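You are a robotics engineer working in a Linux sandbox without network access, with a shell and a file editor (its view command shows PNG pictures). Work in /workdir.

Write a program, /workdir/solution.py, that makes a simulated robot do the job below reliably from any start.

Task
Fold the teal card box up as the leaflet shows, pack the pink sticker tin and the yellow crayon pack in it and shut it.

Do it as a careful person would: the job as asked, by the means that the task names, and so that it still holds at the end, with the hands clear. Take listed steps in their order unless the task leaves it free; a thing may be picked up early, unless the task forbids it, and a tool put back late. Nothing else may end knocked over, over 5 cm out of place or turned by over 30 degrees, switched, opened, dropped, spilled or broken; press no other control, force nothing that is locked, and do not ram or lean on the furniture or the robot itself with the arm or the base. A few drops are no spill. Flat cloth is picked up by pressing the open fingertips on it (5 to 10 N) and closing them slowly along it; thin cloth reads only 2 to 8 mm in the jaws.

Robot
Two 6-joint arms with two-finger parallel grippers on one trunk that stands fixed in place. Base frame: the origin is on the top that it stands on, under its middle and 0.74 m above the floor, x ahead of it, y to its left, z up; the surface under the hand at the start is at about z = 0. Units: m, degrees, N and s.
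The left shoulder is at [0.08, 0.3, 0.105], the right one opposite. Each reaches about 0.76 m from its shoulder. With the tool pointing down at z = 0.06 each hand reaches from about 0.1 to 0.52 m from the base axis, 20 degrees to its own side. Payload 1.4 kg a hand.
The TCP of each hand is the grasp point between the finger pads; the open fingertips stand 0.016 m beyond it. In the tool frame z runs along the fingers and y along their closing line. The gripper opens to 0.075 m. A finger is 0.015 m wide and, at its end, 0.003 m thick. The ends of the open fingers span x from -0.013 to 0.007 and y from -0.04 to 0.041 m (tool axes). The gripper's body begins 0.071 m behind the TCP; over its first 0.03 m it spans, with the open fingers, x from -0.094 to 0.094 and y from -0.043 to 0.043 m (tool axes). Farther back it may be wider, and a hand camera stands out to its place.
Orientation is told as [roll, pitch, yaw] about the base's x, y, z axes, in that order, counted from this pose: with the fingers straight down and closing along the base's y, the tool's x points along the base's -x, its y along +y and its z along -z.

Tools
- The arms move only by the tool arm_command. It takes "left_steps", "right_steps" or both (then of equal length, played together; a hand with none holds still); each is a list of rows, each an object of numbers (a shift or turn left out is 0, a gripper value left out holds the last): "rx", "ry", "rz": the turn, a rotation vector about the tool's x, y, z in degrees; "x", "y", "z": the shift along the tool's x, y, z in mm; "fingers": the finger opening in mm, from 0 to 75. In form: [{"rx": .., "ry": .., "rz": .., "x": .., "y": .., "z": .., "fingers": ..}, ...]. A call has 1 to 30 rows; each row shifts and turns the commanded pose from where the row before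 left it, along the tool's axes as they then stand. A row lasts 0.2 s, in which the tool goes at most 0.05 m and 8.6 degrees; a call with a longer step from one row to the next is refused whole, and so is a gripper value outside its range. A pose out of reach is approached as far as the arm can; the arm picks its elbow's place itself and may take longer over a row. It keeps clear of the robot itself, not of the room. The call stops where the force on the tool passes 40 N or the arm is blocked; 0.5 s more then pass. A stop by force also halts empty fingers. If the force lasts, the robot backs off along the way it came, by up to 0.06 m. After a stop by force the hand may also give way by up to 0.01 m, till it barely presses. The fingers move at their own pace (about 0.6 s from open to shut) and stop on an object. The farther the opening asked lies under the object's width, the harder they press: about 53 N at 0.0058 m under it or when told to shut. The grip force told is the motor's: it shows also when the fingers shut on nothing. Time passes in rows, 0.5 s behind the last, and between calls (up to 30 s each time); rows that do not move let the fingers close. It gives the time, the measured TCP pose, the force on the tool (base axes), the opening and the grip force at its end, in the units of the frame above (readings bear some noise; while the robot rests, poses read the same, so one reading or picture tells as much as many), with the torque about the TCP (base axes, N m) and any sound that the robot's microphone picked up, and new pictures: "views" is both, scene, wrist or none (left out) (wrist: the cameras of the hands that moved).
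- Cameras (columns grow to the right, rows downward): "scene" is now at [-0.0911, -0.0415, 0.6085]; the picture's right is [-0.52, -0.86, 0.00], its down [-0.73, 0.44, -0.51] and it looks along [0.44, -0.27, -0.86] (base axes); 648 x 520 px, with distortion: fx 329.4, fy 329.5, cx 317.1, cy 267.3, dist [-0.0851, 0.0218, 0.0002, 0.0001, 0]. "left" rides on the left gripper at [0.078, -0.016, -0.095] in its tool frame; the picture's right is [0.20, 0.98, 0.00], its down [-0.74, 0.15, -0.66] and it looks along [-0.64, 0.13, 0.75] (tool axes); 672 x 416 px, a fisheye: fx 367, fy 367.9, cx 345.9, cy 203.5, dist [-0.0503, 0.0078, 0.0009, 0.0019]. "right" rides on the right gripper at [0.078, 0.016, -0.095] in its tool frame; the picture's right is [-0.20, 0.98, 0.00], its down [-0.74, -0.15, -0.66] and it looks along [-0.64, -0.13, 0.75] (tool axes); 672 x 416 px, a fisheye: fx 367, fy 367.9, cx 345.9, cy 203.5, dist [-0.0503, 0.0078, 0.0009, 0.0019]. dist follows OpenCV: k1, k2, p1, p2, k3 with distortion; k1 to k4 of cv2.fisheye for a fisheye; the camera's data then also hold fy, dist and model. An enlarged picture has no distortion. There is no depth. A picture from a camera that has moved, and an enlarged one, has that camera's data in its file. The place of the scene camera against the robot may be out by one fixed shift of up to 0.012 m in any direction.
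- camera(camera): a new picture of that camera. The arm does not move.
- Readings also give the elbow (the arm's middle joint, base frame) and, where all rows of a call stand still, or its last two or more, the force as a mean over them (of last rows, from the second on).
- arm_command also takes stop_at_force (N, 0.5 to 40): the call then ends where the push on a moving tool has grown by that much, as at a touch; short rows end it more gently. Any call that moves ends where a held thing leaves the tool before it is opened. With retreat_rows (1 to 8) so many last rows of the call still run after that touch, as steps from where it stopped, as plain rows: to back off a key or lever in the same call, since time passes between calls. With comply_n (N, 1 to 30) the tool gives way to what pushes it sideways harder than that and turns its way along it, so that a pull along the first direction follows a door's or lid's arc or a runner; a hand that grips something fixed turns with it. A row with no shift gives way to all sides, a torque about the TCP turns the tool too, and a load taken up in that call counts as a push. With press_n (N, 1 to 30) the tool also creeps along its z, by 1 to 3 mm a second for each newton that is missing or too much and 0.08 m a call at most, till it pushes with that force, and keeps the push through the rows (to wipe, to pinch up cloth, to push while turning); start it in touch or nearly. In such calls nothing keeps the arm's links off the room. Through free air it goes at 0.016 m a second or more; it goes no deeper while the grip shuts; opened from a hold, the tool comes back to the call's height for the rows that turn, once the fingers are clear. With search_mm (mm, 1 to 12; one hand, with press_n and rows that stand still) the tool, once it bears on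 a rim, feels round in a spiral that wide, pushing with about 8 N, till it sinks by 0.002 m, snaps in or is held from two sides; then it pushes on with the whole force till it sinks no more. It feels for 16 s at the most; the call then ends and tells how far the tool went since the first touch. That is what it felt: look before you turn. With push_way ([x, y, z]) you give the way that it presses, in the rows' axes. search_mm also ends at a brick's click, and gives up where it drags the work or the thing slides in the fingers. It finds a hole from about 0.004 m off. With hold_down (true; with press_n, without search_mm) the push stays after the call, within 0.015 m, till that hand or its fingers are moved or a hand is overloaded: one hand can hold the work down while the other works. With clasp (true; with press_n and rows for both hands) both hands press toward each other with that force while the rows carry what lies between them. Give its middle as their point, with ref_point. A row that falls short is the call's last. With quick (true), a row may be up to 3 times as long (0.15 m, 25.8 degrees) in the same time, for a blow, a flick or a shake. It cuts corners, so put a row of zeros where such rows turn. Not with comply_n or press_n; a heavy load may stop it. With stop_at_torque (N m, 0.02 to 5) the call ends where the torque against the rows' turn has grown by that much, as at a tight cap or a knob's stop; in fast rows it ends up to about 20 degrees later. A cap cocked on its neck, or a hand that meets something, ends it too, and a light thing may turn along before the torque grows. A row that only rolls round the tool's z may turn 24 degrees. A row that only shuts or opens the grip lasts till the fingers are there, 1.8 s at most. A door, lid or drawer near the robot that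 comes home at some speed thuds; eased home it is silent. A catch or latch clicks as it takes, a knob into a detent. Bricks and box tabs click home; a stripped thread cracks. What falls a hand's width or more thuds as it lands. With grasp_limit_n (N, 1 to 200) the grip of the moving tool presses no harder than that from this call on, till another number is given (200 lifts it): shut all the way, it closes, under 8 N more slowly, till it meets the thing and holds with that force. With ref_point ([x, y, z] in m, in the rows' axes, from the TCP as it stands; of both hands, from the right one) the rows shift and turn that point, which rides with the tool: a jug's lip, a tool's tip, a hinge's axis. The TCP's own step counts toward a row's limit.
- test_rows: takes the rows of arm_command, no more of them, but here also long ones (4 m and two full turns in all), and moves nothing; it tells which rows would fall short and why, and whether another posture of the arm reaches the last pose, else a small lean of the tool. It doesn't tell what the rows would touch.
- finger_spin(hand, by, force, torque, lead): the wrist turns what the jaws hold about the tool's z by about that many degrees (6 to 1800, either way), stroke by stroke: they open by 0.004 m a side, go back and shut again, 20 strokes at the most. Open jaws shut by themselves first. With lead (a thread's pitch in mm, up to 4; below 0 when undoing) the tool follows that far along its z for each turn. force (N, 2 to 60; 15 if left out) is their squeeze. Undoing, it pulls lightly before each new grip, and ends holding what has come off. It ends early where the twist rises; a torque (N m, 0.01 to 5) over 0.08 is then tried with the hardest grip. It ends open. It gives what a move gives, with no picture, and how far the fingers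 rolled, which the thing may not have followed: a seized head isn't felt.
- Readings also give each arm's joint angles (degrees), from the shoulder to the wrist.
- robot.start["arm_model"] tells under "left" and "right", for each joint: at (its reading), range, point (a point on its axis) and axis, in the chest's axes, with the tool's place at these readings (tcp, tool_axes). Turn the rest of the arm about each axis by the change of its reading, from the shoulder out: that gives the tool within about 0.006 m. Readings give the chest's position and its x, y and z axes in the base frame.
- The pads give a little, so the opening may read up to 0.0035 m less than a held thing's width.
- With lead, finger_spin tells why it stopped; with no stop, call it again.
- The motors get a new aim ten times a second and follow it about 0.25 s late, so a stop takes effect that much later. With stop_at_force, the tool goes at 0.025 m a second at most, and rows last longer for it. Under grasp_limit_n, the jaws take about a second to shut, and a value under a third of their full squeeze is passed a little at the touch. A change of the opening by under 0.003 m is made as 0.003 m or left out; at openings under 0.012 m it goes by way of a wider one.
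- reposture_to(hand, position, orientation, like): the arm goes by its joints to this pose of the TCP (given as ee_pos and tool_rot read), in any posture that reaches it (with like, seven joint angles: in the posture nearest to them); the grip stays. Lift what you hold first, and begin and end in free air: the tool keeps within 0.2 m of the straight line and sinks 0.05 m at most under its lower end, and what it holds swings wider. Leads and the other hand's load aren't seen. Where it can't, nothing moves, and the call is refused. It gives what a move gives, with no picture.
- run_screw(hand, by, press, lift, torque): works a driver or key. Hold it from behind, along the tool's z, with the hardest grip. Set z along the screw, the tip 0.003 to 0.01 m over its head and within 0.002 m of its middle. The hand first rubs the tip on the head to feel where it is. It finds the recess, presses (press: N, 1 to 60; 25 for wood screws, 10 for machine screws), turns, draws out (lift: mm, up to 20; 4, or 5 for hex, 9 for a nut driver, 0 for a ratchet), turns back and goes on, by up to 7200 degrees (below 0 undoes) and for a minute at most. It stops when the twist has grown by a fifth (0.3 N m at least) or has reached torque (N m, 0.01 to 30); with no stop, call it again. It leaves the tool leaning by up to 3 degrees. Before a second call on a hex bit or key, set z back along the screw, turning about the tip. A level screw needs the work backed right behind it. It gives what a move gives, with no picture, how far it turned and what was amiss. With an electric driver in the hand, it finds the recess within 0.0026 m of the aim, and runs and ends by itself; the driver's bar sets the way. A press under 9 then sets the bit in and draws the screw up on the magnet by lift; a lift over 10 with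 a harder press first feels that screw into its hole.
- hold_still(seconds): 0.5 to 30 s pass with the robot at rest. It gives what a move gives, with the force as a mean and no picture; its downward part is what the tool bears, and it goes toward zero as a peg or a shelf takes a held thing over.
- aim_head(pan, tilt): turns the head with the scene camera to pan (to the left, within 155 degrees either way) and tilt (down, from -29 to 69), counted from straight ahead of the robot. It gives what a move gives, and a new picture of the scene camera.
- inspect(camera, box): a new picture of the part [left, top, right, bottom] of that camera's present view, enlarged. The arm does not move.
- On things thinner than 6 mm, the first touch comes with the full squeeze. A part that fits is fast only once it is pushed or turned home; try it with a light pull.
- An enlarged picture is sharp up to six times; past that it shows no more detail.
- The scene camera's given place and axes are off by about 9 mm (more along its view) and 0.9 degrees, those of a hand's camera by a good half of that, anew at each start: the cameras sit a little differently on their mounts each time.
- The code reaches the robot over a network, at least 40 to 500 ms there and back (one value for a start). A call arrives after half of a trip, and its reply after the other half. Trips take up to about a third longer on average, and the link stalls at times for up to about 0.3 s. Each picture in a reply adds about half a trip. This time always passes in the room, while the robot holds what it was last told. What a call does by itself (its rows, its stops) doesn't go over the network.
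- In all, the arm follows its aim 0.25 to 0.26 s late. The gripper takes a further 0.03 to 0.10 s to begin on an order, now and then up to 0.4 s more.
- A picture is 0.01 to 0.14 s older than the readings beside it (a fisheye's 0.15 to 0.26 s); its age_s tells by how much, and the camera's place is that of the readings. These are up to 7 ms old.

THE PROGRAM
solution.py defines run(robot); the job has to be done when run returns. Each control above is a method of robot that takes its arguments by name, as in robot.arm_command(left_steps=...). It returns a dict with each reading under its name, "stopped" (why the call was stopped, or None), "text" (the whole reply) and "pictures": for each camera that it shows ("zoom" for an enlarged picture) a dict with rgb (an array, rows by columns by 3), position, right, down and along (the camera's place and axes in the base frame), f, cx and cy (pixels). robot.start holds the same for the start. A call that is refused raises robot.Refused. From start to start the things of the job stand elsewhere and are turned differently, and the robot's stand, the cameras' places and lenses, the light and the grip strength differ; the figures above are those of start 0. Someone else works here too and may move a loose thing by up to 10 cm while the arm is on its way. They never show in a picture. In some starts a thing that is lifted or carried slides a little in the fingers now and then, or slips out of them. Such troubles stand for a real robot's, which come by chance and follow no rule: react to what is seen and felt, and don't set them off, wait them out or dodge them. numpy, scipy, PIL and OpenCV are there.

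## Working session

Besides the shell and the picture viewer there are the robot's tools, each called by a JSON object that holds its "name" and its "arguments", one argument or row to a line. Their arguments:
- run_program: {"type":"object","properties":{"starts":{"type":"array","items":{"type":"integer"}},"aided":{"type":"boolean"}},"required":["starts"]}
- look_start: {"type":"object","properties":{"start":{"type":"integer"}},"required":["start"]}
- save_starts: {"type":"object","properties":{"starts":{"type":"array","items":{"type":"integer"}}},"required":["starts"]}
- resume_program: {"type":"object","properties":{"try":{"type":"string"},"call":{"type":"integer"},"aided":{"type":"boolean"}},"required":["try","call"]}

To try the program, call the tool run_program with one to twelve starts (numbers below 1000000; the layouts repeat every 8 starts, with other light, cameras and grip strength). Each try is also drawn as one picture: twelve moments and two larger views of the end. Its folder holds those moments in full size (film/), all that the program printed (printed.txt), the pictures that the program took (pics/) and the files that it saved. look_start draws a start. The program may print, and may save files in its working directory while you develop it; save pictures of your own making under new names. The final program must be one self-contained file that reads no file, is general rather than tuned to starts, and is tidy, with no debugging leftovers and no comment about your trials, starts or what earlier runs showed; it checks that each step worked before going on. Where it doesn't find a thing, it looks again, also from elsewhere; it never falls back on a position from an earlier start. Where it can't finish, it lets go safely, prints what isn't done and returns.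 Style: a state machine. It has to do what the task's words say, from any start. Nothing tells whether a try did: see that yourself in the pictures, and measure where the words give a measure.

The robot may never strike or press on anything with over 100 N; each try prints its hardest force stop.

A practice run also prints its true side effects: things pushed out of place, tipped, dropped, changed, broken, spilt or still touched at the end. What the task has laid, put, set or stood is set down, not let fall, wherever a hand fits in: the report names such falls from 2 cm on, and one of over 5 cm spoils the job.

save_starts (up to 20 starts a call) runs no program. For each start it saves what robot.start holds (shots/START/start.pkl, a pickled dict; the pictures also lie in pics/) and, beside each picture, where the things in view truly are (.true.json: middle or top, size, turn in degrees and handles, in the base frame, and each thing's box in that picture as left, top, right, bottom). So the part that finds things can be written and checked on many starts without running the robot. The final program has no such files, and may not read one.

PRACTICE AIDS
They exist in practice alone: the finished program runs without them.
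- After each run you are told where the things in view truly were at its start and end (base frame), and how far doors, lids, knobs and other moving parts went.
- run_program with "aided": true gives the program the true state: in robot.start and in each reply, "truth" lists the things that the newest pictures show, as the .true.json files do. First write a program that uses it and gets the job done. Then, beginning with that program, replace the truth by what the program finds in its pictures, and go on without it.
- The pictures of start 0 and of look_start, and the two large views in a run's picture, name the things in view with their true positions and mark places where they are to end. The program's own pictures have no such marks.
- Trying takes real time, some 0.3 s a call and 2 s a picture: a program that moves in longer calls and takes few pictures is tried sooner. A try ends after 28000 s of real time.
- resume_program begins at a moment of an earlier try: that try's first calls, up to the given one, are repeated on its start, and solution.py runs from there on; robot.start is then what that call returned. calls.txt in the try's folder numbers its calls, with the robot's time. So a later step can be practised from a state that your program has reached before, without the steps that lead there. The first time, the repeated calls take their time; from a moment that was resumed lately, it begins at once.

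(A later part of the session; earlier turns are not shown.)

```bash
cd /workdir; cat src/e_strokes.py | sed -n 1,330p
```

```text
# ---------------------------------------------------------------- the strokes

def sprung(angle):
    """Where a crease comes to rest after it was bent this far."""
    return 0.58 * (angle - 15.5)


def grip_wall(job, arm, pose, gap):
    arm.travel(pose @ shift(z=-45), job.room(), gap)
    job.register(arm)
    arm.move([pose @ shift(z=-40), pose])
    arm.stay(3, 0, grasp_limit_n=20)
    show(arm, "gripped")
    if arm.gap() > 8:
        raise Hitch("the wall is not between the pads")


class LiftEdge(Stroke):
    """Pinch a flat panel between its edge and a fingertip pressed just behind its crease, and roll it up a little."""
    BEHIND, DIP, ROLL, PUSH = 4.5, -3.0, 36.0, 22

    def __init__(self, box, name, places):
        self.name, self.crease, self.gap = name, box.changed(HOME).crease(name), EDGE[name] + 16
        super().__init__(box, [(abs(x - np.mean(places)) * 0.04 + abs(tilt) * 0.4,
                                [self.pose(x, tilt, flip, lean) for lean in (self.DIP, self.ROLL)], (x, tilt, flip))
                               for x in places for tilt in (0, -10, 10) for flip in FLIPS], self.gap, family(name))

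    def pose(self, x, tilt, flip, lean):
        return fingertip(self.crease @ shift(x, -self.BEHIND, CARD / 2) @ spin("x", lean) @ spin("y", tilt), flip, self.gap / 2)

    def level(self, arm, axis):
        """Lean the pressed hand until its load has just passed to the finger on the card, the other still by the table."""
        def lean(angle):
            pivot = shift(*carry(arm.aim(), [0, 0, TIP]))
            arm.play([pivot @ twist(np.r_[axis * angle, 0, 0, 0]) @ inverse(pivot) @ arm.aim()] * 3, press_n=self.PUSH)

        def on_card():
            return arm.torque() @ axis < -0.25

        for step, wanted in (-1.5, False), (1.0, True):
            for _ in range(9):
                if on_card() == wanted:
                    break
                lean(step)

    def do(self, job, arm, settings, holds):
        landing, pivot = job.box.place @ self.pose(*settings, self.DIP), job.box.place @ self.crease
        arm.travel(shift(z=35) @ landing, job.room(), self.gap)
        job.register(arm)
        arm.move([shift(z=20) @ landing, shift(z=5) @ landing])
        arm.stay(7, press_n=self.PUSH)
        self.level(arm, pivot[:3, 0])
        arm.stay(4, 0, press_n=self.PUSH, grasp_limit_n=14)
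        show(arm, "pinch", job.box.place @ self.crease)
        pivot[:3, 3] = carry(arm.aim(), [0, -settings[2] * arm.gap() / 2, TIP])
        push = float(np.interp(arm.joints()[2], [100, 135], [self.PUSH, 16]))  # A folded arm's friction adds much to the force read.
        arm.play([pivot @ shift(0, -(angle / 12) ** 2) @ spin("x", angle) @ inverse(pivot) @ arm.aim() for angle in np.arange(4, self.ROLL + 1, 4)],
                 EDGE[self.name] - 8, press_n=push, grasp_limit_n=min(push, 18))
        show(arm, "roll", job.box.place @ self.crease)
        arm.play([shift(z=height) @ arm.aim() for height in (7, 13, 17, 19)], [None, *[self.gap] * 3], grasp_limit_n=200)
        arm.rise(25)


root_of = [None]  # P(
class FoldOver(Stroke):
    """Hook a pad under a panel's raised edge and lay the panel over, farther than it is to stay, since it springs back.

    shape: for the panel and those that rise with it, the creases' angles at a few stations of the stroke.
    """

    def __init__(self, box, name, places, shape, force, spots, touched=()):
        self.name, self.home, self.depth, self.force = name, box.changed(HOME), EDGE[name], force
        self.root = self.home.changed(folds=dict.fromkeys(shape, 0)).frames()[name]
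        stations = np.array([[box.folds[panel], *angles] for panel, angles in shape.items()])
        self.angles = np.linspace(stations[:, 0].sum(), stations[:, -1].sum(), 21)
        folds = [{panel: np.interp(angle, stations.sum(0), row) for panel, row in zip(shape, stations)} for angle in self.angles]
        self.frames = [inverse(self.root) @ self.home.changed(folds=fold).frames()[name] for fold in folds]
        self.under = min(13.0, carry(self.frames[0], [0, self.depth, 0])[2])
        ways = [(abs(x - np.mean(places)) * 0.03 + abs(tilt) * 0.2 + (30 + lean) * 0.45,
                 [self.pose(x, lean, tilt, flip, i) for i in range(0, 21, 5)], (x, lean, tilt, flip))
                for x in places for lean in (-30, -22, -15) for tilt in (-25, -12, 0, 12, 25) for flip in FLIPS]
        super().__init__(box, ways, 36.0, (*shape, *touched), [Press(spots)], folds[15])

    def pad(self, x, lean, i, bite=0.0):
        """Where the outer fingertip is aimed at the stroke's i-th step.

        The edge sticks to the pad, so the hand has to take it over the top of its arc: it aims a little high, and in by bite.
        """
        angle = self.angles[i]
        aim = bite * np.array([0, -np.interp(angle, [90, 130], [1, 0]), np.interp(angle + -lean, [40, 70, 100, 120], [0, 0.4, 0.4, 0])])
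        if angle < 90 + lean:
            return carry(self.frames[i], [x, self.depth, -CARD / 2]) + carry(spin("x", lean), aim - self.under * UP)
        return carry(self.frames[i], [x, self.depth - 13, -CARD / 2]) + carry(spin("x", lean), aim)

    def pose(self, x, lean, tilt, flip, i, bite=0.0):
        lean = np.interp(self.angles[i], [85, 155], [lean, min(lean / 2, -8)])
        return fingertip(self.root @ shift(*self.pad(x, lean, i, bite)) @ spin("x", lean) @ spin("y", tilt), flip, -18.0)

    def lay(self, arm, path, outward):
        """The wrist gives way to the crease's push; from the top of the arc on, the hand aims ahead by as much as it trails."""
        trail = 0.0
        for low, high in ((0, 95), (95, 115), (115, 135), (135, 180)) if self.force else ((0, 180),):
            leads = [max(trail * np.interp(angle, [135, 170], [1, 0.5]) - np.interp(angle, [90, 130], [8, 0]), 0) for angle in self.angles]
            arm.move([shift(*-lead * outward) @ pose for angle, lead, pose in zip(self.angles, leads, path) if low < angle <= high])
            trail = min((carry(arm.pose(), [0, 0, TIP]) - carry(arm.aim(), [0, 0, TIP])) @ outward, 30)
            show(arm, "over %d" % high, root_of[0])

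    def do(self, job, arm, settings, holds):
        place, root = job.box.place, job.box.place @ self.root
        root_of[0] = root  # P(
        start, down = place @ self.pose(*settings, 0, -4), -(root @ spin("x", settings[1]))[:3, 2]
        arm.travel(shift(z=20) @ shift(*-15 * down) @ start, job.room(), self.gap)
        self.holds[0].take(job, arm.other(), holds[0])
        job.register(arm)
        arm.move([shift(*-back * down) @ start for back in (20, 7)])
        arm.stay(6, press_n=3, push=down)
        show(arm, "landed", root)
        sunk = np.clip((arm.pose() - start)[:3, 3] @ down, -9, 9) - np.clip(-arm.force() @ down / 2.2 - 1, 0, 2.5)
        P("   error", round((arm.pose() - start)[:3, 3] @ down, 1), round(sunk, 1))
        place = shift(*sunk * down) @ place
        arm.move([place @ self.pose(*settings, 0, bite) for bite in (-4, 0, 4, 8, 8)])
        show(arm, "hooked", root)
        self.lay(arm, [place @ self.pose(*settings, i, 8) for i in range(21)], root[:3, 1])
        if self.force:
            arm.stay(10, press_n=self.force)
            show(arm, "press", root)
        arm.move([place @ self.pose(*settings, i) for i in range(20, 0, -1) if self.angles[i] > 50])
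        arm.rise(35)


class Straighten(Stroke):
    """Take a wall that leans out between the pads, and stand it upright."""

    def __init__(self, box, name, places, angle):
        self.name = name
        grips = zip(grips_on(box, [name], places), grips_on(box.changed(folds={name: angle}), [name], places))
        super().__init__(box, [(cost, [start @ shift(z=-40), start, end], (start, end)) for (cost, start), (_, end) in grips], 36.0, (name,))

    def do(self, job, arm, settings, holds):
        start, end = job.box.place @ np.array(settings)
        grip_wall(job, arm, start, self.gap)
        arm.move([end], turn=4)
        show(arm, "upright")
        arm.stay(2, self.gap, grasp_limit_n=200)
        arm.back_off(45)


class RollInnerWall(Stroke):
    """Lead the inner wall over the ears with one finger while the other backs the front wall, and squeeze it home.

    The front wall is kept short of upright: past that it would lever the ears in under the inner wall. A firm squeeze keeps
    the tabs from sliding into their slots, so the fingers ease under the other hand's push.
    """
    name = "inner wall"
    # The three creases' angles, the inner fingertip's distance from the last of them, and the hand's lean.
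    FREE = ((58, 2, 14, 32, 20), (76, 3, 15, 41, 20), (91, 8, 18, 46, 20), (92, 18, 25, 46, 20), (93, 30, 33, 46, 20),
            (93, 40, 44, 47, 20), (92, 45, 53, 48, 18))
    BACKED = ((90, 50, 62, 49, 14), (90, 54, 70, 49, 9), (90, 58, 80, 48, 4), (90, 64, 88, 46, 0))

    def __init__(self, box):
        self.home = box.changed(HOME)
        bent = box.folds["wall top"] + box.folds["inner wall"] > 80
        self.stations = (self.from_outside() if bent else self.from_above()) + [self.station(*station, True) for station in self.BACKED]
        keys = np.linspace(0, len(self.stations) - 1, 5).astype(int)
        paths = {way: self.path(*way) for way in itertools.product((-45, -20, 0, 20, 45), (-24, -12, 0, 12, 24), FLIPS)}
        ways = [(abs(way[0]) * 0.05 + abs(way[1]) * 0.2, [path[i][0] for i in keys] + [path[-1][0] @ shift(z=-45)], way) for way, path in paths.items()]
        super().__init__(box, ways, 50.0, (*FRONT, "left front ear", "right front ear"), [Clamp(box), Seat()],
                         dict(zip(FRONT, (90, 40, 40))))

    def station(self, wall, top, inner, reach, lean, backed):
        """The inner fingertip's place, the hand's lean and its opening."""
        frames = self.home.changed(folds=dict(zip(FRONT, (wall, top, inner)))).frames()
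        tip = carry(frames["inner wall"], [0, reach, -CARD / 2])
        tip[1] -= np.interp(wall + top + inner, [120, 190], [3, 0])
        gap = (carry(inverse(frames["front wall"]), tip)[2] + CARD / 2) / (spin("x", lean)[:3, 1] @ frames["front wall"][:3, 2])
        return tip, lean, gap if backed else WIDE

    def from_above(self):
        """The inner finger draws the front wall up by the inner wall."""
        top, inner = (self.home.folds[name] for name in FRONT[1:])
        return [(carry(self.home.frames()["inner wall"], [0, 34, -42]), 20, 40)] + [
            self.station(wall, max(least_top, top), max(least_inner, inner), reach, lean, False)
            for wall, least_top, least_inner, reach, lean in self.FREE]

    def from_outside(self):
        """An inner wall that is bent already would only fold under that finger, so the outer one pushes the front wall up."""
        def behind(wall, off, lean):
            edge = carry(self.home.changed(folds={"front wall": wall}).frames()["front wall"], [0, EDGE["front wall"], -CARD / 2])
            return edge + carry(spin("x", lean), [0, WIDE - off, -12]), lean, WIDE

        wall, top, inner = (self.home.folds[name] for name in FRONT)
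        return [behind(wall, 12, 24), behind(max(wall, 70), -3, 24), behind(92, 1, 28), self.station(91, top, inner - 12, 52, 26, True),
                self.station(91, max(top, 42), max(inner, 58), 49, 18, True)]

    def path(self, x, tilt, flip):
        """The hand's poses and openings."""
        return [(fingertip(shift(x, *tip[1:]) @ spin("x", lean) @ spin("y", tilt), flip, -gap / 2), gap) for tip, lean, gap in self.stations]

    def do(self, job, arm, settings, holds):
        path, clicks = [(job.box.place @ pose, gap) for pose, gap in self.path(*settings)], job.rig.clicks
        arm.travel(shift(z=35) @ path[0][0], job.room(), path[0][1])
        self.holds[0].take(job, arm.other(), holds[0])
        job.register(arm)
        arm.move([shift(z=30) @ path[0][0], path[0][0]])
        poses, gaps = [], []
        for (a, gap_a), (b, gap_b) in zip(path, path[1:]):
            steps = between(a, b, 6, 4)
            poses += steps
            gaps += list(np.linspace(gap_a, gap_b, len(steps) + 1)[1:])
        arm.play(poses, gaps)
        show(arm, "down")
        arm.play([shift(*job.box.place[:3, 1] * (5 - path[-1][1] / 2)) @ arm.aim()] * 6, 0, grasp_limit_n=40)
        show(arm, "squeezed")
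        clamp, seat, other = *self.holds, arm.other()
        clamp.leave(other)
        seat.take(job, other, holds[1])
        seat.push(other, 20)
        if arm.gap() > 12:
            raise Hitch("the inner wall has not gone down")
        for gap in 9.0, 8.6, 9.4, 8.8, 8.2, 9.2:
            if job.rig.clicks < clicks + 2:
                self.seat_tabs(arm, gap, lambda: job.rig.clicks < clicks + 2)
        arm.stay(2, 30, grasp_limit_n=200)
        if job.rig.clicks == clicks + 1:
            seat.push(other, 30)
        if job.rig.clicks > clicks:
            job.box = job.hoped
        arm.back_off(50)

    @staticmethod
    def seat_tabs(arm, gap, is_loose):
        """Guide the tabs over their slots with pads that barely touch, and drive them down, at last with both hands."""
        other = arm.other()
        Seat.push(other, 5)
        arm.stay(3, 14, grasp_limit_n=200)
        arm.stay(3, gap)
        show(arm, "gap %.1f" % arm.rig.reply[arm.hand + "_gripper_force"])
        Seat.push(other, 30)
        if is_loose():
            other.rise(-np.clip((35 - other.force()[2]) / 2.4, 0, 2.5), step=1.3)
            show(other, "sunk")
            arm.rise(-5, step=2.5)
            show(arm, "sunk")
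            arm.rise(5)


class TurnEar(Stroke):
    """Sweep an ear round with one finger while the other passes outside its side wall, and pinch the two together.

    An ear that has not come in yet is first turned between the pads, since a push would only tip its wall over.
    """
    RADIUS, ROUND, TURN = 37.0, 150.0, 100.0

    def __init__(self, box, name, pinch, spots):
        self.name, self.pinch, self.home, turned = name, pinch, box.changed(HOME), box.folds[name] > 40
        self.crease = box.changed(HOME, {PANELS[name][0]: 87}).crease(name)
        self.up, self.first = np.sign(self.crease[2, 0]), (box.folds[name] if turned else sprung(self.TURN)) - 28
        sweeps = {way: [self.station(*way, self.first)[0] @ shift(z=-30)] + [self.station(*way, angle)[0] for angle in np.linspace(self.first, self.ROUND, 4)]
                  for way in itertools.product((-24, -12, 0, 12, 24), FLIPS)}
        turns = {None: []} if turned else {way: [self.held(*way, angle) for angle in (box.folds[name], 30, 65, self.TURN)]
                                           for way in itertools.product((-12, 0, 12, 24), FLIPS)}
        ways = [(abs(sweep[0]) * 0.15 + (abs(turn[0] - 6) * 0.12 if turn else 0), turns[turn] + sweeps[sweep], (turn, sweep))
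                for turn in turns for sweep in sweeps]
        super().__init__(box, ways, 30.0, (name, PANELS[name][0]), [Press(spots, 14)], {name: 90})

    def held(self, tilt, flip, angle):
        """The hand's pose with the ear between its pads. One that is bent back stands askew between the open fingers."""
        wall = PANELS[self.name][0]
        side = np.interp(angle - self.home.folds[self.name], [0, 40], [self.home.folds[wall], 86])
        frame = self.home.changed(folds={self.name: angle, wall: side}).frames()[self.name]
        return fingertip(frame @ shift(6 * self.up, 42, 0) @ spin("x", max(-angle, 0)) @ spin("y", 90 * self.up) @ spin("z", 90) @ spin("y", tilt), flip)

    def station(self, tilt, flip, angle, gap=None):
        """The hand's pose and opening with the ear at that angle."""
        along, inward = carry(spin("x", angle), [0, self.RADIUS, 0])[1:]
        inner = inward - np.interp(angle, [0, 90, 150], [9.5, 4, -1.5])
        inner, outer = (inner, min(inner, np.interp(angle, [120, 150], [-20, -8]))) if gap is None else (gap - CARD / 2, -CARD / 2)
        middle = shift(7 * self.up, along + 8 * math.sin(math.radians(angle)), (inner + outer) / 2)
        return fingertip(self.crease @ middle @ spin("y", 90 * self.up) @ spin("z", 90) @ spin("y", tilt), flip), inner - outer

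    def do(self, job, arm, settings, holds):
        turn, sweep = settings
        stations = [self.station(*sweep, angle) for angle in np.arange(self.ROUND, self.first - 8, -8)[::-1]]
        stations += [self.station(*sweep, angle, gap) for angle, gap in ((156, 22), (162, self.pinch), (162, self.pinch))]
        poses, gaps = [job.box.place @ pose for pose, _ in stations], [gap for _, gap in stations]
        if turn:
            self.turn_in(job, arm, turn, holds[0])
        arm.travel(poses[0] @ shift(z=-40), job.room(), gaps[0])
        if not turn:
            self.holds[0].take(job, arm.other(), holds[0])
        arm.move([poses[0]])
        arm.play(poses, gaps, grasp_limit_n=30)
        arm.stay(2)
        show(arm, "round")
        arm.play(poses[-3:-16:-1], gaps[-3:-16:-1], grasp_limit_n=200)
        show(arm, "back")
        arm.back_off(40)

    def turn_in(self, job, arm, way, hold):
        def held(*angles):
            return [job.box.place @ self.held(*way, angle) for angle in angles]

        start, first = held(self.home.folds[self.name])[0], max(self.home.folds[self.name], 0)
        arm.travel(start @ shift(z=-40), job.room(), 40)
        self.holds[0].take(job, arm.other(), hold)
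        job.register(arm)
        arm.move([start @ shift(z=-35), start, start, *held(first)])
        arm.stay(3, 0, grasp_limit_n=200)
        if arm.gap() > 8:
            raise Hitch("the ear is not between the pads")
        arm.play(held(*np.arange(first, self.TURN, 7), self.TURN, self.TURN))
        show(arm, "turned")
        arm.play(held(*np.linspace(self.TURN, sprung(self.TURN), 8)))
        arm.stay(2, 24)
        show(arm, "loosed")
        arm.back_off(40)
        job.box = job.box.changed(folds={self.name: sprung(self.TURN)})


def lid_stages(box, far, bend):
    """The box as its lid turns that far in all; bend: the lid's own crease at the time when the back wall stands."""
    wall, lid = (box.folds[name] for name in HINGES)
    totals = np.linspace(wall + lid, far, 21)
    walls = np.interp(totals, [wall + lid, 90 + max(bend, lid + 3)], [wall, 90])
    return [box.changed(HOME, dict(zip(HINGES, (wall, total - wall)))) for total, wall in zip(totals, walls)]


def only(box, names):
```

```bash
cd /workdir; cat src/e_strokes.py | sed -n 330,660p
```

```text
def only(box, names):
    return box.blocks(set(PANELS) - set(names))


class LiftLid(Stroke):
    """Lead the lid up by a wing, which pivots between the pads, until a hand has room behind it."""
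    FAR, THEN = 72.0, ((62, 12), (52, 22), (42, 33), (32, 43), (22, 53), (22, 42), (22, 32), (21, 24))

    def __init__(self, box):
        self.stages = lid_stages(box, self.FAR, 6) + [box.changed(HOME, dict(zip(HINGES, bent))) for bent in self.THEN]
        ways = [(abs(way[1] - 85) * 0.03 + (40 - way[2]) * 0.08 + way[3] * 0.2, [self.pose(*way, i) for i in (*range(0, 26, 5), 28)], way)
                for way in itertools.product((1, -1), (70, 85, 105), (0, 10, 20, 30, 40), (0, 8, 16), FLIPS)]
        spots = [(u, v, cost) for u in (-55, 0, 55) for v, cost in ((-35, 2), (0, 0), (30, 0))]
        super().__init__(box, ways, 10.0, family("back wall"), [Press(spots)], self.stages[20].folds,
                         [only(stage, (*HINGES, "lid flap")) for stage in self.stages[::5]])

    def pose(self, side, along, lean, out, flip, i):
        """The hand comes to lean toward the front as the lid rises. It may lean out from the lid, but leaves the wing upright."""
        pivot = carry(self.stages[i].frames()["lid"], [side * 88.5, along, 36])
        lean, out = np.interp(i, [0, 20, 25, 28], [0, lean, lean, lean - 21]), np.interp(i, [0, 20, 25, 28], [0, out, out, -5])
        return fingertip(shift(*pivot) @ spin("x", lean) @ spin("y", side * out) @ shift(z=-10) @ spin("z", 90), flip)

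    def do(self, job, arm, settings, holds):
        path = [job.box.place @ self.pose(*settings, i) for i in range(len(self.stages))]
        arm.travel(path[0] @ shift(z=-45), job.room(), 36)
        self.holds[0].take(job, arm.other(), holds[0])
        job.register(arm)
        arm.move([path[0] @ shift(z=-40), path[0]])
        arm.stay(6, 0, grasp_limit_n=12)
        show(arm, "gripped")
        if arm.gap() > 8:
            raise Hitch("the wing is not between the pads")
        arm.move(path[1:21])
        show(arm, "up")
        arm.move(path[21:26])
        show(arm, "bent")
        arm.move(path[26:])
        show(arm, "back")
        arm.stay(2, 30, grasp_limit_n=200)
        arm.back_off(45)


class PushLid(Stroke):
    """Push the lid from behind until the back wall stands, while the other hand holds the box.

    The more the lid's own crease is bent already, the nearer to it the hand pushes.
    """

    def __init__(self, box):
        self.stages = lid_stages(box, 90 + max(38, box.folds["lid"] + 6), 35)
        along = np.interp(box.folds["lid"], [27, 50], [110, 30])
        ways = [(abs(way[0]) * 0.02 + abs(way[1] - along) * 0.05 + abs(way[3]) * 0.06 + abs(way[2] - 60) * 0.02, self.key_poses_of(*way), way)
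                for way in itertools.product((-45, 0, 45), along + np.array([-14, 0, 14]), (45, 60, 75, 88), (-45, -25, -12, 0, 12, 25, 45), FLIPS)]
        super().__init__(box, ways, 0.0, family("back wall"), [Brace()], self.stages[-1].folds,
                         [only(stage, family("back wall")) for stage in self.stages[::5]])

    def key_poses_of(self, *way):
        return [self.pose(*way, i, 3) for i in range(0, 21, 5)]

    def pose(self, x, along, lean, tilt, flip, i, off=0.0):
        stage = self.stages[i]
        lean = np.interp(stage.folds["back wall"] + stage.folds["lid"], [70, 136], [lean, 46])
        tip = carry(stage.frames()["lid"], [x, along, -CARD / 2 - 3 - off])
        return fingertip(shift(*tip) @ spin("x", -lean) @ spin("y", tilt), flip)

    def push(self, job, arm, settings, holds):
        arm.travel(job.box.place @ self.pose(*settings, 0, 22), job.room(), 0)
        self.holds[0].take(job, arm.other(), holds[0])
        job.box = job.box.changed(shift(*(arm.other().pose() - holds[0])[:2, 3]) @ job.box.place)
        arm.move([job.box.place @ self.pose(*settings, i) for i in range(21)])
        show(arm, "pushed")

    def do(self, job, arm, settings, holds):
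        self.push(job, arm, settings, holds)
        arm.move([job.box.place @ self.pose(*settings, i, off) for i, off in zip(range(18, -1, -3), (0, 0, 2, 5, 10, 16, 22))])


class TuckFlap(PushLid):
    """Push the lid over until its wings have entered. The other hand takes it over and bends the flap with its lower
    finger while the first backs the box, lays its upper finger on the lid, and leads the flap in behind the front wall.
    The first hand then presses the lid home."""
    BACK, DEPTH, PRESSED = (0, 86, 44), 29.0, 90.0
    # The lid's and the flap's angles.
    BENDING, ENTERING = ((57, 78), (59, 94), (62, 106), (65, 112)), ((66, 112), (71, 112), (75, 111), (76, 110))

    def __init__(self, box, deeper):
        self.over, self.deeper = max(54.0, box.folds["lid"] + 6), deeper
        super().__init__(box)
        self.holds[0].moves = np.array([HOME, shift(0, -45, 25)])
        self.holds += [Poke([self.on_flap(self.over, box.folds["lid flap"], 14), self.on_flap(*self.ENTERING[-1]) - 8 * UP])]

    def shape(self, lid, flap=90):
        return self.stages[-1].changed(folds={"lid": lid, "lid flap": flap}).frames()

    def on_flap(self, lid, flap, off=0.0):
        return carry(self.shape(lid, flap)["lid flap"], [0, self.DEPTH, -CARD / 2 - off])

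    def astride(self, pose, lid, flap, off=0.0, closed=False):
        """The pose, so turned, and the opening that put the lower finger on the flap and the upper one over or on the lid."""
        point, closing, cover = self.on_flap(lid, flap, off), pose[:3, 1] * np.sign(pose[2, 1]), self.shape(lid)["lid"]
        gap = min(1 - (carry(inverse(cover), point)[2] + CARD / 2) / (closing @ cover[:3, 2]), Poke.gap) if closed else Poke.gap
        return shift(*point + closing * gap / 2 - carry(pose, [0, 0, TIP])) @ pose, gap

    def key_poses_of(self, *way):
        return super().key_poses_of(*way) + [self.on_lid(way, way[1], self.over), self.backing(way), self.on_lid(way, self.PRESSED, 85)]

    def on_lid(self, way, along, angle, off=0.0):
        return fingertip(shift(*carry(self.shape(angle)["lid"], [way[0], along, -CARD / 2 - 3 - off])) @ spin("x", -46) @ spin("y", way[3]), way[4])

    def backing(self, way, behind=0.0, above=0.0):
        return fingertip(shift(*self.BACK) @ shift(0, behind, above) @ spin("x", -55) @ spin("y", np.clip(way[3], -25, 25)), way[4])

    def do(self, job, arm, way, holds):
        other, poke, flap = arm.other(), inverse(job.box.place) @ holds[1], self.box.folds["lid flap"]
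        self.push(job, arm, way, holds)
        place, back = job.box.place, job.box.place[:3, 1]
        self.holds[0].leave(other)
        job.box = self.stages[-1].changed(place, {"lid": self.over})
        other.move([shift(*-45 * back) @ other.aim()])
        arm.move([place @ self.on_lid(way, way[1], self.over)], step=8)
        show(arm, "over")
        other.travel(place @ self.astride(poke, self.over, flap, 22)[0], job.room(), Poke.gap)
        other.move([place @ self.astride(poke, self.over + 2, flap + 4)[0]], step=8)
        show(other, "taken")
        arm.move(place @ np.array([self.on_lid(way, way[1], self.over, 18), self.backing(way, 16, 40), self.backing(way, 16), self.backing(way, -8)]), step=15)
        show(arm, "backing")
        for stations in self.BENDING, self.ENTERING:
            bias = np.zeros(3)
            for lid, flap in stations:
                pose, gap = self.astride(poke, max(lid, self.over + 2), flap, closed=stations is self.ENTERING)
                given = (arm.pose() - place @ self.backing(way))[:3, 3] @ back
                goal = shift(*(given + self.deeper) * back) @ place @ pose
                other.move([shift(*bias) @ goal], gap, step=6)
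                bias = np.clip(bias + (goal - other.pose())[:3, 3], -8, 8)
                show(other, "poke %d %d given %.1f" % (lid, flap, given))
        place = shift(*given * back) @ place
        arm.move(place @ np.array([self.backing(way, 16), self.backing(way, 16, 50), *(self.on_lid(way, self.PRESSED, 76, off) for off in (20, -3))]), step=15)
        show(arm, "on lid")
        other.move([shift(*6 * UP - 3 * back) @ goal] * 2 + [shift(*28 * UP - 35 * back) @ goal], gap + 14, step=10)
        show(other, "left")
        arm.move([place @ self.on_lid(way, self.PRESSED, 91, -3)], step=6)
        show(arm, "home")
        arm.move(place @ np.array([self.on_lid(way, self.PRESSED, 91, 15), self.pose(*way, 0, 22)]), step=12)


class PressLid(Stroke):
    """Press the lid down near its front edge until it is level, and leave toward the front, where it can't spring against the hand."""

    def __init__(self, box, deeper):
        spot = np.maximum(carry(box.changed(HOME).frames()["lid"], [0, 132, -CARD / 2]), [0, -60, 63])
        level = np.array([0, -49, 60 - deeper])
        self.path = [shift(*way - level) for way in (spot + 25 * UP, spot, level, level + 22 * UP, (0, -105, 100))]
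        super().__init__(box, [(cost, self.path @ pose, pose)
                               for cost, pose in holds_at([(x, level[1], abs(x) * 0.05) for x in (-30, 0, 30)], level[2])],
                         0.0, tuple(PANELS))

    def do(self, job, arm, pose, holds):
        path = list(job.box.place @ self.path @ pose)
        arm.travel(path[0], job.room(), 0)
        arm.move(path[1:3], step=6)
        show(arm, "down")
        arm.move(path[3:], step=12)


def grips_across():
    """Ways to take a flat thing across its width, in its own frame."""
    return [(abs(tilt) * 0.15, fingertip(shift(z=0.16 * abs(tilt)) @ spin("y", tilt), flip))
            for tilt in (0, -12, 12, -24, 24, -36, 36) for flip in FLIPS]


def hover(job, arm, name, pose, gap):
    """Go to a pose over a thing, given in its frame, and make sure that it is still there; gives its place."""
    known = job.items[name]
    arm.travel(known @ pose, job.room(), gap)
    seen = find_item(job.eyes.wrist(arm), name, job.table)
    P("   item", seen and (unplanar(seen[0]), seen[1]), unplanar(known), TRUTH[name]["centre"], TRUTH[name]["yaw"])
    if seen is None or seen[1] > 6 * CLEARLY:
        raise Hitch(f"the {name} is not under the hand")
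    lying = job.items[name] = max((seen[0], seen[0] @ spin("z", 180)), key=lambda place: place[:2, 0] @ known[:2, 0])
    if np.linalg.norm((lying - known)[:2, 3]) > (25 if seen[1] < CLEARLY else 16) or abs(unplanar(inverse(known) @ lying)[2]) > 15:
        raise Hitch(f"the {name} has been moved")
    return lying


def drag(arm, start, way, force):
    """Press the shut fingertips on something that lies flat, and slide it; the hand trails its command."""
    arm.move([shift(z=4) @ start])
    arm.stay(6, press_n=force)
    arm.move([shift(*(way + 11 * unit(way))) @ arm.aim()], step=8, press_n=force)
    arm.move([shift(*(25 * UP - 11 * unit(way))) @ arm.aim()], step=8)


class Slide(Stroke):
    """Slide a thing over the table: by its middle, or by an end or a corner if it lies against an arm's foot."""
    most = 400
    SLANTS = (*SLANTS, (42, 0, 4), (-14, 0, 3), (-30, 0, 4), (-45, 0, 6), *((tilt, lean, 6) for tilt in (-14, -30) for lean in (-30, 30)))

    def __init__(self, box, name, lying, way):
        self.name, self.way = name, way
        stations = np.array([shift(*way * part + 14 * UP) @ lying for part in (0, 0.12, 0.25, 0.5, 1, 1 + 20 / np.linalg.norm(way))])
        inner = np.array([(0, 0, 0), (0, 14, 2), (0, -14, 2), (28, 0, 3), (-28, 0, 3)])
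        outer = np.array([(u, v, 6) for u in (-1, 0, 1) for v in (-1, 0, 1) if u or v]) * [*ITEMS[name][:2] / 2 - 8, 1]
        spots = np.vstack([inner, outer])
        room = np.min([from_feet(carry(station, spots * [1, 1, 0])) for station in stations], 0)
        spots[:, 2] += np.maximum(20 - room, 0) * 0.5
        holds = holds_at(spots[np.argsort(spots[:, 2])[:4]], ITEMS[name][2], slants=self.SLANTS)
        super().__init__(box, [(cost, stations @ pose, pose) for cost, pose in holds], 0.0, ())

    def key_poses(self, place):
        return self.poses

    def do(self, job, arm, pose, holds):
        over = joints_for(arm.hand, shift(z=55) @ job.items[self.name] @ pose)
        lying = hover(job, arm, self.name, shift(z=55) @ pose, WIDE if job.room().clearance(arm.hand, over, WIDE)[0] > 3 else 0)
        arm.move([shift(z=height) @ lying @ pose for height in (55, 50, 45, 40)], 0)
        drag(arm, lying @ pose, self.way, 4)
        job.items[self.name] = shift(*self.way) @ lying


class Pack(Stroke):
    """Take a thing across its width and set it down on the box's floor."""
    GRIP = 25

    def __init__(self, box, name, lying, goals):
        self.name, self.lying = name, lying
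        super().__init__(box, [(cost + extra, [shift(z=height) @ end @ grip for height in (75, 3)], (grip, end))
                               for cost, grip in grips_across() for extra, goal in goals for end in (goal, goal @ spin("z", 180))],
                         64.0, SIDES)

    def key_poses(self, place):
        taken = np.array([[shift(z=height) @ self.lying @ grip for height in (65, 20)] for grip, _ in self.settings])
        return np.concatenate([taken, place @ self.poses], 1)

    def do(self, job, arm, settings, holds):
        grip, end = settings
        lying = self.take(job, arm, grip)
        try:
            self.bring(job, arm, shift(z=85) @ job.box.place @ end @ grip)
            job.register(arm, needed=False)
        except Hitch:
            if self.is_held(arm):
                self.bring(job, arm, shift(z=75) @ lying @ grip)
                self.set_down(job, arm, lying, grip)
            raise
        self.set_down(job, arm, job.box.place @ end, grip)

    def take(self, job, arm, grip):
        lying = hover(job, arm, self.name, shift(z=65) @ grip, WIDE)
        arm.move([shift(z=height) @ lying @ grip for height in (35, 35, 8)])
        arm.stay(5, press_n=3)
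        show(arm, "down", lying)
        if (arm.pose() - lying @ grip)[2, 3] > 9:
            raise Hitch(f"the fingers are not beside the {self.name}")
        arm.play([shift(z=4) @ arm.aim()] * 7, 0, grasp_limit_n=self.GRIP)
        show(arm, "gripped", lying)
        self.check_grip(arm)
        arm.loaded = True
        del job.items[self.name]
        arm.rise(70)
        return lying

    def bring(self, job, arm, pose):
        """Carry the thing to the pose, with as wide a margin for it as there is."""
        self.check_grip(arm)
        for margin in (25, 15, 5):
            with contextlib.suppress(NoWay):
                arm.travel(pose, Room([(frame, half + margin) for frame, half in job.room().blocks], job.rig.offsets))
                return self.check_grip(arm)
        raise NoWay(f"no clear way for the {self.name}")

    def set_down(self, job, arm, place, grip):
        arm.move([shift(z=height) @ place @ grip for height in (75, 75, 14)])
        arm.stay(7, press_n=3)
        show(arm, "set")
        arm.play([shift(z=2) @ arm.aim()] * 2, ITEMS[self.name][1] + 11, grasp_limit_n=200)
        job.items[self.name], arm.loaded = place, False
        arm.rise(80)

    def is_held(self, arm):
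        return abs(arm.gap() - ITEMS[self.name][1]) < 8

    def check_grip(self, arm):
        if not self.is_held(arm):
            raise Hitch(f"the {self.name} is not in the hand")


def glide(start, goal, count):
    """Places of the box on the way from start to goal, both included."""
    x, y, _ = unplanar(start)
    change = np.r_[goal[:2, 3] - start[:2, 3], unplanar(inverse(start) @ goal)[2]]
    return [planar(*(np.r_[x, y, unplanar(start)[2]] + part * change)) for part in np.linspace(0, 1, count)]


class Drag(Stroke):
    """Slide the flat card with fingertips pressed on its base."""

    def __init__(self, box, goal):
        self.goal = goal
        moves = inverse(box.place) @ np.array(glide(box.place, goal, 3))
        super().__init__(box, [(cost, moves @ pose, pose) for cost, pose in holds_at([(0, 0, 0), (0, 55, 0), (55, 0, 1), (55, 55, 1), (0, -50, 1)])],
                         0.0, ())

    def do(self, job, arm, pose, holds):
        start = job.box.place @ pose
        arm.travel(shift(z=30) @ start, job.room(), 0)
        drag(arm, start, (self.goal - job.box.place)[:3, 3], 6)


class Carry(Stroke):
    """Slide and turn the box, held by a wall that stands."""

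    def __init__(self, box, goal):
        self.goal = goal
        moves = inverse(box.place) @ np.array(glide(box.place, goal, 5))
        super().__init__(box, [(cost, [shift(z=35) @ grip, *(moves @ grip), shift(z=35) @ moves[-1] @ grip], grip)
                               for cost, grip in grips_on(box, box.standing())], 36.0, tuple(PANELS),
                         swept=[only(box.changed(HOME), family("back wall"))] * 2)

    def do(self, job, arm, grip, holds):
        grip_wall(job, arm, job.box.place @ grip, self.gap)
        arm.move([shift(z=1.5) @ place @ grip for place in glide(job.box.place, self.goal, 7)], step=12, turn=4)
        arm.move([shift(*(arm.aim() - arm.pose())[:2, 3]) @ arm.aim()])
        arm.stay(2, self.gap, grasp_limit_n=200)
        arm.back_off(45)
```

```bash
cd /workdir; cat src/b_rig.py; grep -n "def set_mount" -A32 src/c_sight.py; grep -n "def register" -A40 src/c_sight.py
```

```text
# ---------------------------------------------------------------- driving the arms

class Hitch(Exception):
    """A step did not go as planned."""


class NoWay(Hitch):
    """An arm can't get where it should."""


class Stuck(Exception):
    """The job can't be finished."""


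ROW_KEYS = ("rx", "ry", "rz", "x", "y", "z")


class Arm:
    """One arm. Poses are true ones: the offsets found for its joints stand between them and the readings."""

    def __init__(self, rig, hand):
        self.rig, self.hand = rig, hand
        self.offsets = rig.offsets[hand]
        self.command = self.reading()
        self.command_known, self.engaged, self.loaded = False, False, False

    def other(self):
        return self.rig.arms[OTHER[self.hand]]

    def reading(self):
        reply = self.rig.reply
        pose = shift(*np.array(reply[self.hand + "_ee_pos"]) * 1000)
        pose[:3, :3] = Rotation.from_euler("xyz", reply[self.hand + "_tool_rot"], degrees=True).as_matrix() @ DOWN[:3, :3]
        return pose

    def joints(self):
        return joints_for(self.hand, self.reading()) + self.offsets

    def pose(self):
        return pose_at(self.hand, self.joints())

    def aim(self):
        return pose_at(self.hand, joints_for(self.hand, self.command) + self.offsets)

    def gap(self):
        return self.rig.reply[self.hand + "_finger_gap"] * 1000

    def cover(self, room):
        return room.covers(self.hand, self.joints(), self.gap())[0]

    def force(self):
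        return np.array(self.rig.reply[self.hand + "_ft_force"])

    def torque(self):
        return np.array(self.rig.reply[self.hand + "_ft_torque"])

    def play(self, poses, gaps=None, push=-UP, **options):
        """Go through the poses, a row for each. Card that slides out from between the fingers is no reason to stop."""
        gaps, self.engaged = [gaps] * len(poses) if np.ndim(gaps) == 0 else gaps, True
        joints = joints_for(self.hand, np.array(poses)) - self.offsets
        if joint_room(joints).min() < -25 or np.abs(np.diff([joints_for(self.hand, self.command), *joints], axis=0)).max() > 45:
            raise Hitch(f"the {self.hand} arm can't reach that far")
        ahead = list(zip(pose_at(self.hand, np.array([within_range(self.hand, row) for row in joints])), gaps))
        while ahead:
            steps, last = [], self.command
            for pose, gap in ahead:
                steps += [(step, gap) for step in between(last, pose, 48, 8.4)]
                last = pose
            rows = [dict(zip(ROW_KEYS, map(float, untwist(inverse(start) @ step))))
                    | ({} if gap is None else {"fingers": float(np.clip(gap, 0, WIDE))})
                    for start, (step, gap) in zip([self.command] + [step for step, _ in steps], steps[:30])]
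            if "press_n" in options:
                options["push_way"] = [float(v) for v in push @ self.command[:3, :3]]
            reply = self.rig.ask("arm_command", **{self.hand + "_steps": rows}, **options)
            trouble = reply["stopped"] or next((value for key, value in reply.items() if "out of reach" in key), None)
            if trouble:
                self.command, self.command_known = self.reading(), False
                slid = re.search(r"row (\d+).*left the tool", trouble)
                if not slid:
                    self.rig.barred += [(self.hand, self.joints())] * ("force" not in trouble)
                    raise Hitch(f"{self.hand} arm: {trouble}")
                P(trouble)
                ahead = steps[int(slid[1]):]
                continue
            self.command, ahead = steps[len(rows) - 1][0].copy(), steps[len(rows):]
            if "press_n" in options:
                self.command[:3, 3] += push * ((self.reading() - self.command)[:3, 3] @ push)
                self.command_known = False
        return self.rig.reply

    def move(self, poses, gap=None, step=20.0, turn=5.0, **options):
        """Go through the poses along straight lines."""
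        starts = [self.aim(), *poses]
        self.play([pose for a, b in zip(starts, poses) for pose in between(a, b, step, turn)], gap, **options)

    def stay(self, rows, gap=None, **options):
        return self.play([self.aim()] * rows, gap, **options)

    def rise(self, height, step=12.0):
        self.move([shift(z=height) @ self.aim()], step=step)

    def back_off(self, distance):
        """Draw the fingers out along themselves."""
        self.move([self.aim() @ shift(z=-distance)], step=15)

    def resync(self):
        """Pressing moves the commanded pose by an untold amount; in free air, set it anew."""
        if self.command_known:
            return
        pose = self.reading()
        turn = Rotation.from_matrix(pose[:3, :3] @ DOWN[:3, :3]).as_euler("xyz", degrees=True)
        try:
            self.rig.ask("reposture_to", hand=self.hand, position=[float(v) for v in pose[:3, 3] / 1000],
                         orientation=[float(v) for v in turn], like=self.rig.reply[self.hand + "_joint angles"])
            self.command, self.command_known = pose, True
        except Hitch as hitch:
            P(hitch)
            self.command[2, 3] = pose[2, 3]

    def travel(self, goal, room, gap=None, wary=()):
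        """Go to a pose or to joint angles by a way that is clear, if possible also of the blocks that it is wary of."""
        self.resync()
        goal = joints_for(self.hand, goal) if goal.ndim == 2 else goal
        goal = within_range(self.hand, goal - self.offsets) + self.offsets
        start = joints_for(self.hand, self.aim())
        if np.abs(goal - start).max() < 1.5 and gap is None:
            return
        cover, width = self.other().cover(room), max(self.gap(), gap or 0)
        wary = [block for block, clear in zip(wary, Room(list(wary), room.offsets).clearances(self.hand, start[None], width)[0]) if clear > 0]
        ways = (find_way(room.including(blocks, cover), self.hand, start, goal, width, want) for blocks, want in ((wary, 14), ([], 9), ([], 3)))
        if room.including([], cover).clearance(self.hand, goal[None], width)[0] < -12 or not (way := next(filter(None, ways), None)):
            if gap is not None and gap < self.gap() - 10:
                self.stay(3, gap)
                return self.travel(pose_at(self.hand, goal), room, None, wary)
            P("   no way", self.hand, room.including([], cover).clearances(self.hand, np.array([start, goal]), width).min(0))
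            self.rig.barred.append((self.hand, goal))
            raise NoWay(f"no clear way for the {self.hand} arm")
        self.play(pose_at(self.hand, np.vstack([joint_line(a, b, 5.0)[1:] for a, b in zip(way, way[1:])])), gap)
        self.engaged = False


class Rig:
    """The robot, its newest readings and its two arms."""

    def __init__(self, robot):
        self.robot, self.reply, self.clicks, self.barred = robot, robot.start, 0, []
        self.offsets = {hand: np.zeros(6) for hand in HANDS}
        self.arms = {hand: Arm(self, hand) for hand in HANDS}

    def ask(self, control, **arguments):
        try:
            reply = getattr(self.robot, control)(**arguments)
        except self.robot.Refused as refusal:
            raise Hitch(f"{control} refused: {refusal}") from refusal
        if "left_ee_pos" in reply:
            self.reply = reply
        self.clicks += str(reply.get("heard")).count("click")
        return reply
526:    def set_mount(self, hand, views):
527-        """Find the hand's camera against its own open fingertips."""
528-        mount, tips = self.mounts[hand], find_fingertips(views, self.mounts[hand])
529-
530-        def errors(values):
531-            return 2 * (views[0].pixels(FINGERTIPS, mount @ twist(values)) - tips).ravel()
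532-
533-        values = least_squares(errors, np.zeros(6), [0.4, 0.4, 0.4, 6, 6, 6], 8)[0]
534-        P("mount", hand, values[3:], errors(values))
535-        if np.abs(errors(values)).max() > 4 or np.abs(values).max() > 18:
536-            raise Hitch("the fingertips are not seen")
537-        self.mounts[hand] = mount @ twist(values)
538-
539-    def solve(self, shots):
540-        """Find the joints' offsets from (hand, read joints, camera pose by the head's reckoning); gives the frame that
541-        puts that reckoning right."""
542-        def errors(values):
543-            offsets = dict(zip(HANDS, values[3:].reshape(2, 6)))
544-            return np.concatenate([untwist(inverse(pose_at(hand, joints + offsets[hand])) @ planar(*values[:3]) @ pose
545-                                           @ inverse(self.mounts[hand])) / [0.6, 0.6, 0.6, 2, 2, 2] for hand, joints, pose in shots])
546-
547-        values = np.zeros(15)
548-        for softness in 12, 4, 1:
549-            values = least_squares(lambda trial: errors(trial) / softness, values, [15, 15, 1.5] + [2.0] * 12)[0]
550-        self.offsets = dict(zip(HANDS, values[3:].reshape(2, 6)))
551-        self.forget()
552-        self.debug = ("solve", values, "rms", np.sqrt((errors(values).reshape(-1, 6) ** 2).mean(0)) * [0.6, 0.6, 0.6, 2, 2, 2])
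553-        return planar(*values[:3])
554-
555-    def forget(self):
556-        """Go back to the offsets that hold best everywhere."""
557-        for hand in HANDS:
558-            self.rig.offsets[hand][:] = self.offsets[hand]
560:    def register(self, arm, box, loose, needed):
561-        """Set the arm's offsets to those that hold just here, by how its camera sees the box; gives the box as seen."""
562-        view = self.wrist(arm)
563-        fit = Fit(view, box, camera=(0.8, 6), folds={name: 1.5 for name in raised(box) if name in loose}, reaches=FAR[1:])
564-        if fit.count >= 30 and fit.share < 0.75:
565-            closer = follow(view, box, (), loose, camera=(0.8, 6), reaches=FAR[1:])
566-            P("   closer", fit.count, round(fit.share, 2), closer.count, round(closer.share, 2))
567-            fit = closer if closer.share > 0.85 and closer.merit() > fit.merit() + 15 else fit
568-        true = fit.pose @ inverse(self.mounts[arm.hand])
569-        error = true[:3, 3] - arm.pose()[:3, 3]
570-        if fit.count < 70 or fit.share < 0.8 or np.linalg.norm(error) > 8: P("   register", arm.hand, fit.count, round(fit.share, 2), error)
571-        if fit.count < 30 and not needed:
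572-            return box
573-        if fit.count < 30 or fit.share < 0.62 or np.linalg.norm(error) > 22:
574-            raise Hitch("the box is not where it was seen")
575-        arm.offsets += joints_for(arm.hand, true) - arm.joints()
576-        return fit.box
```

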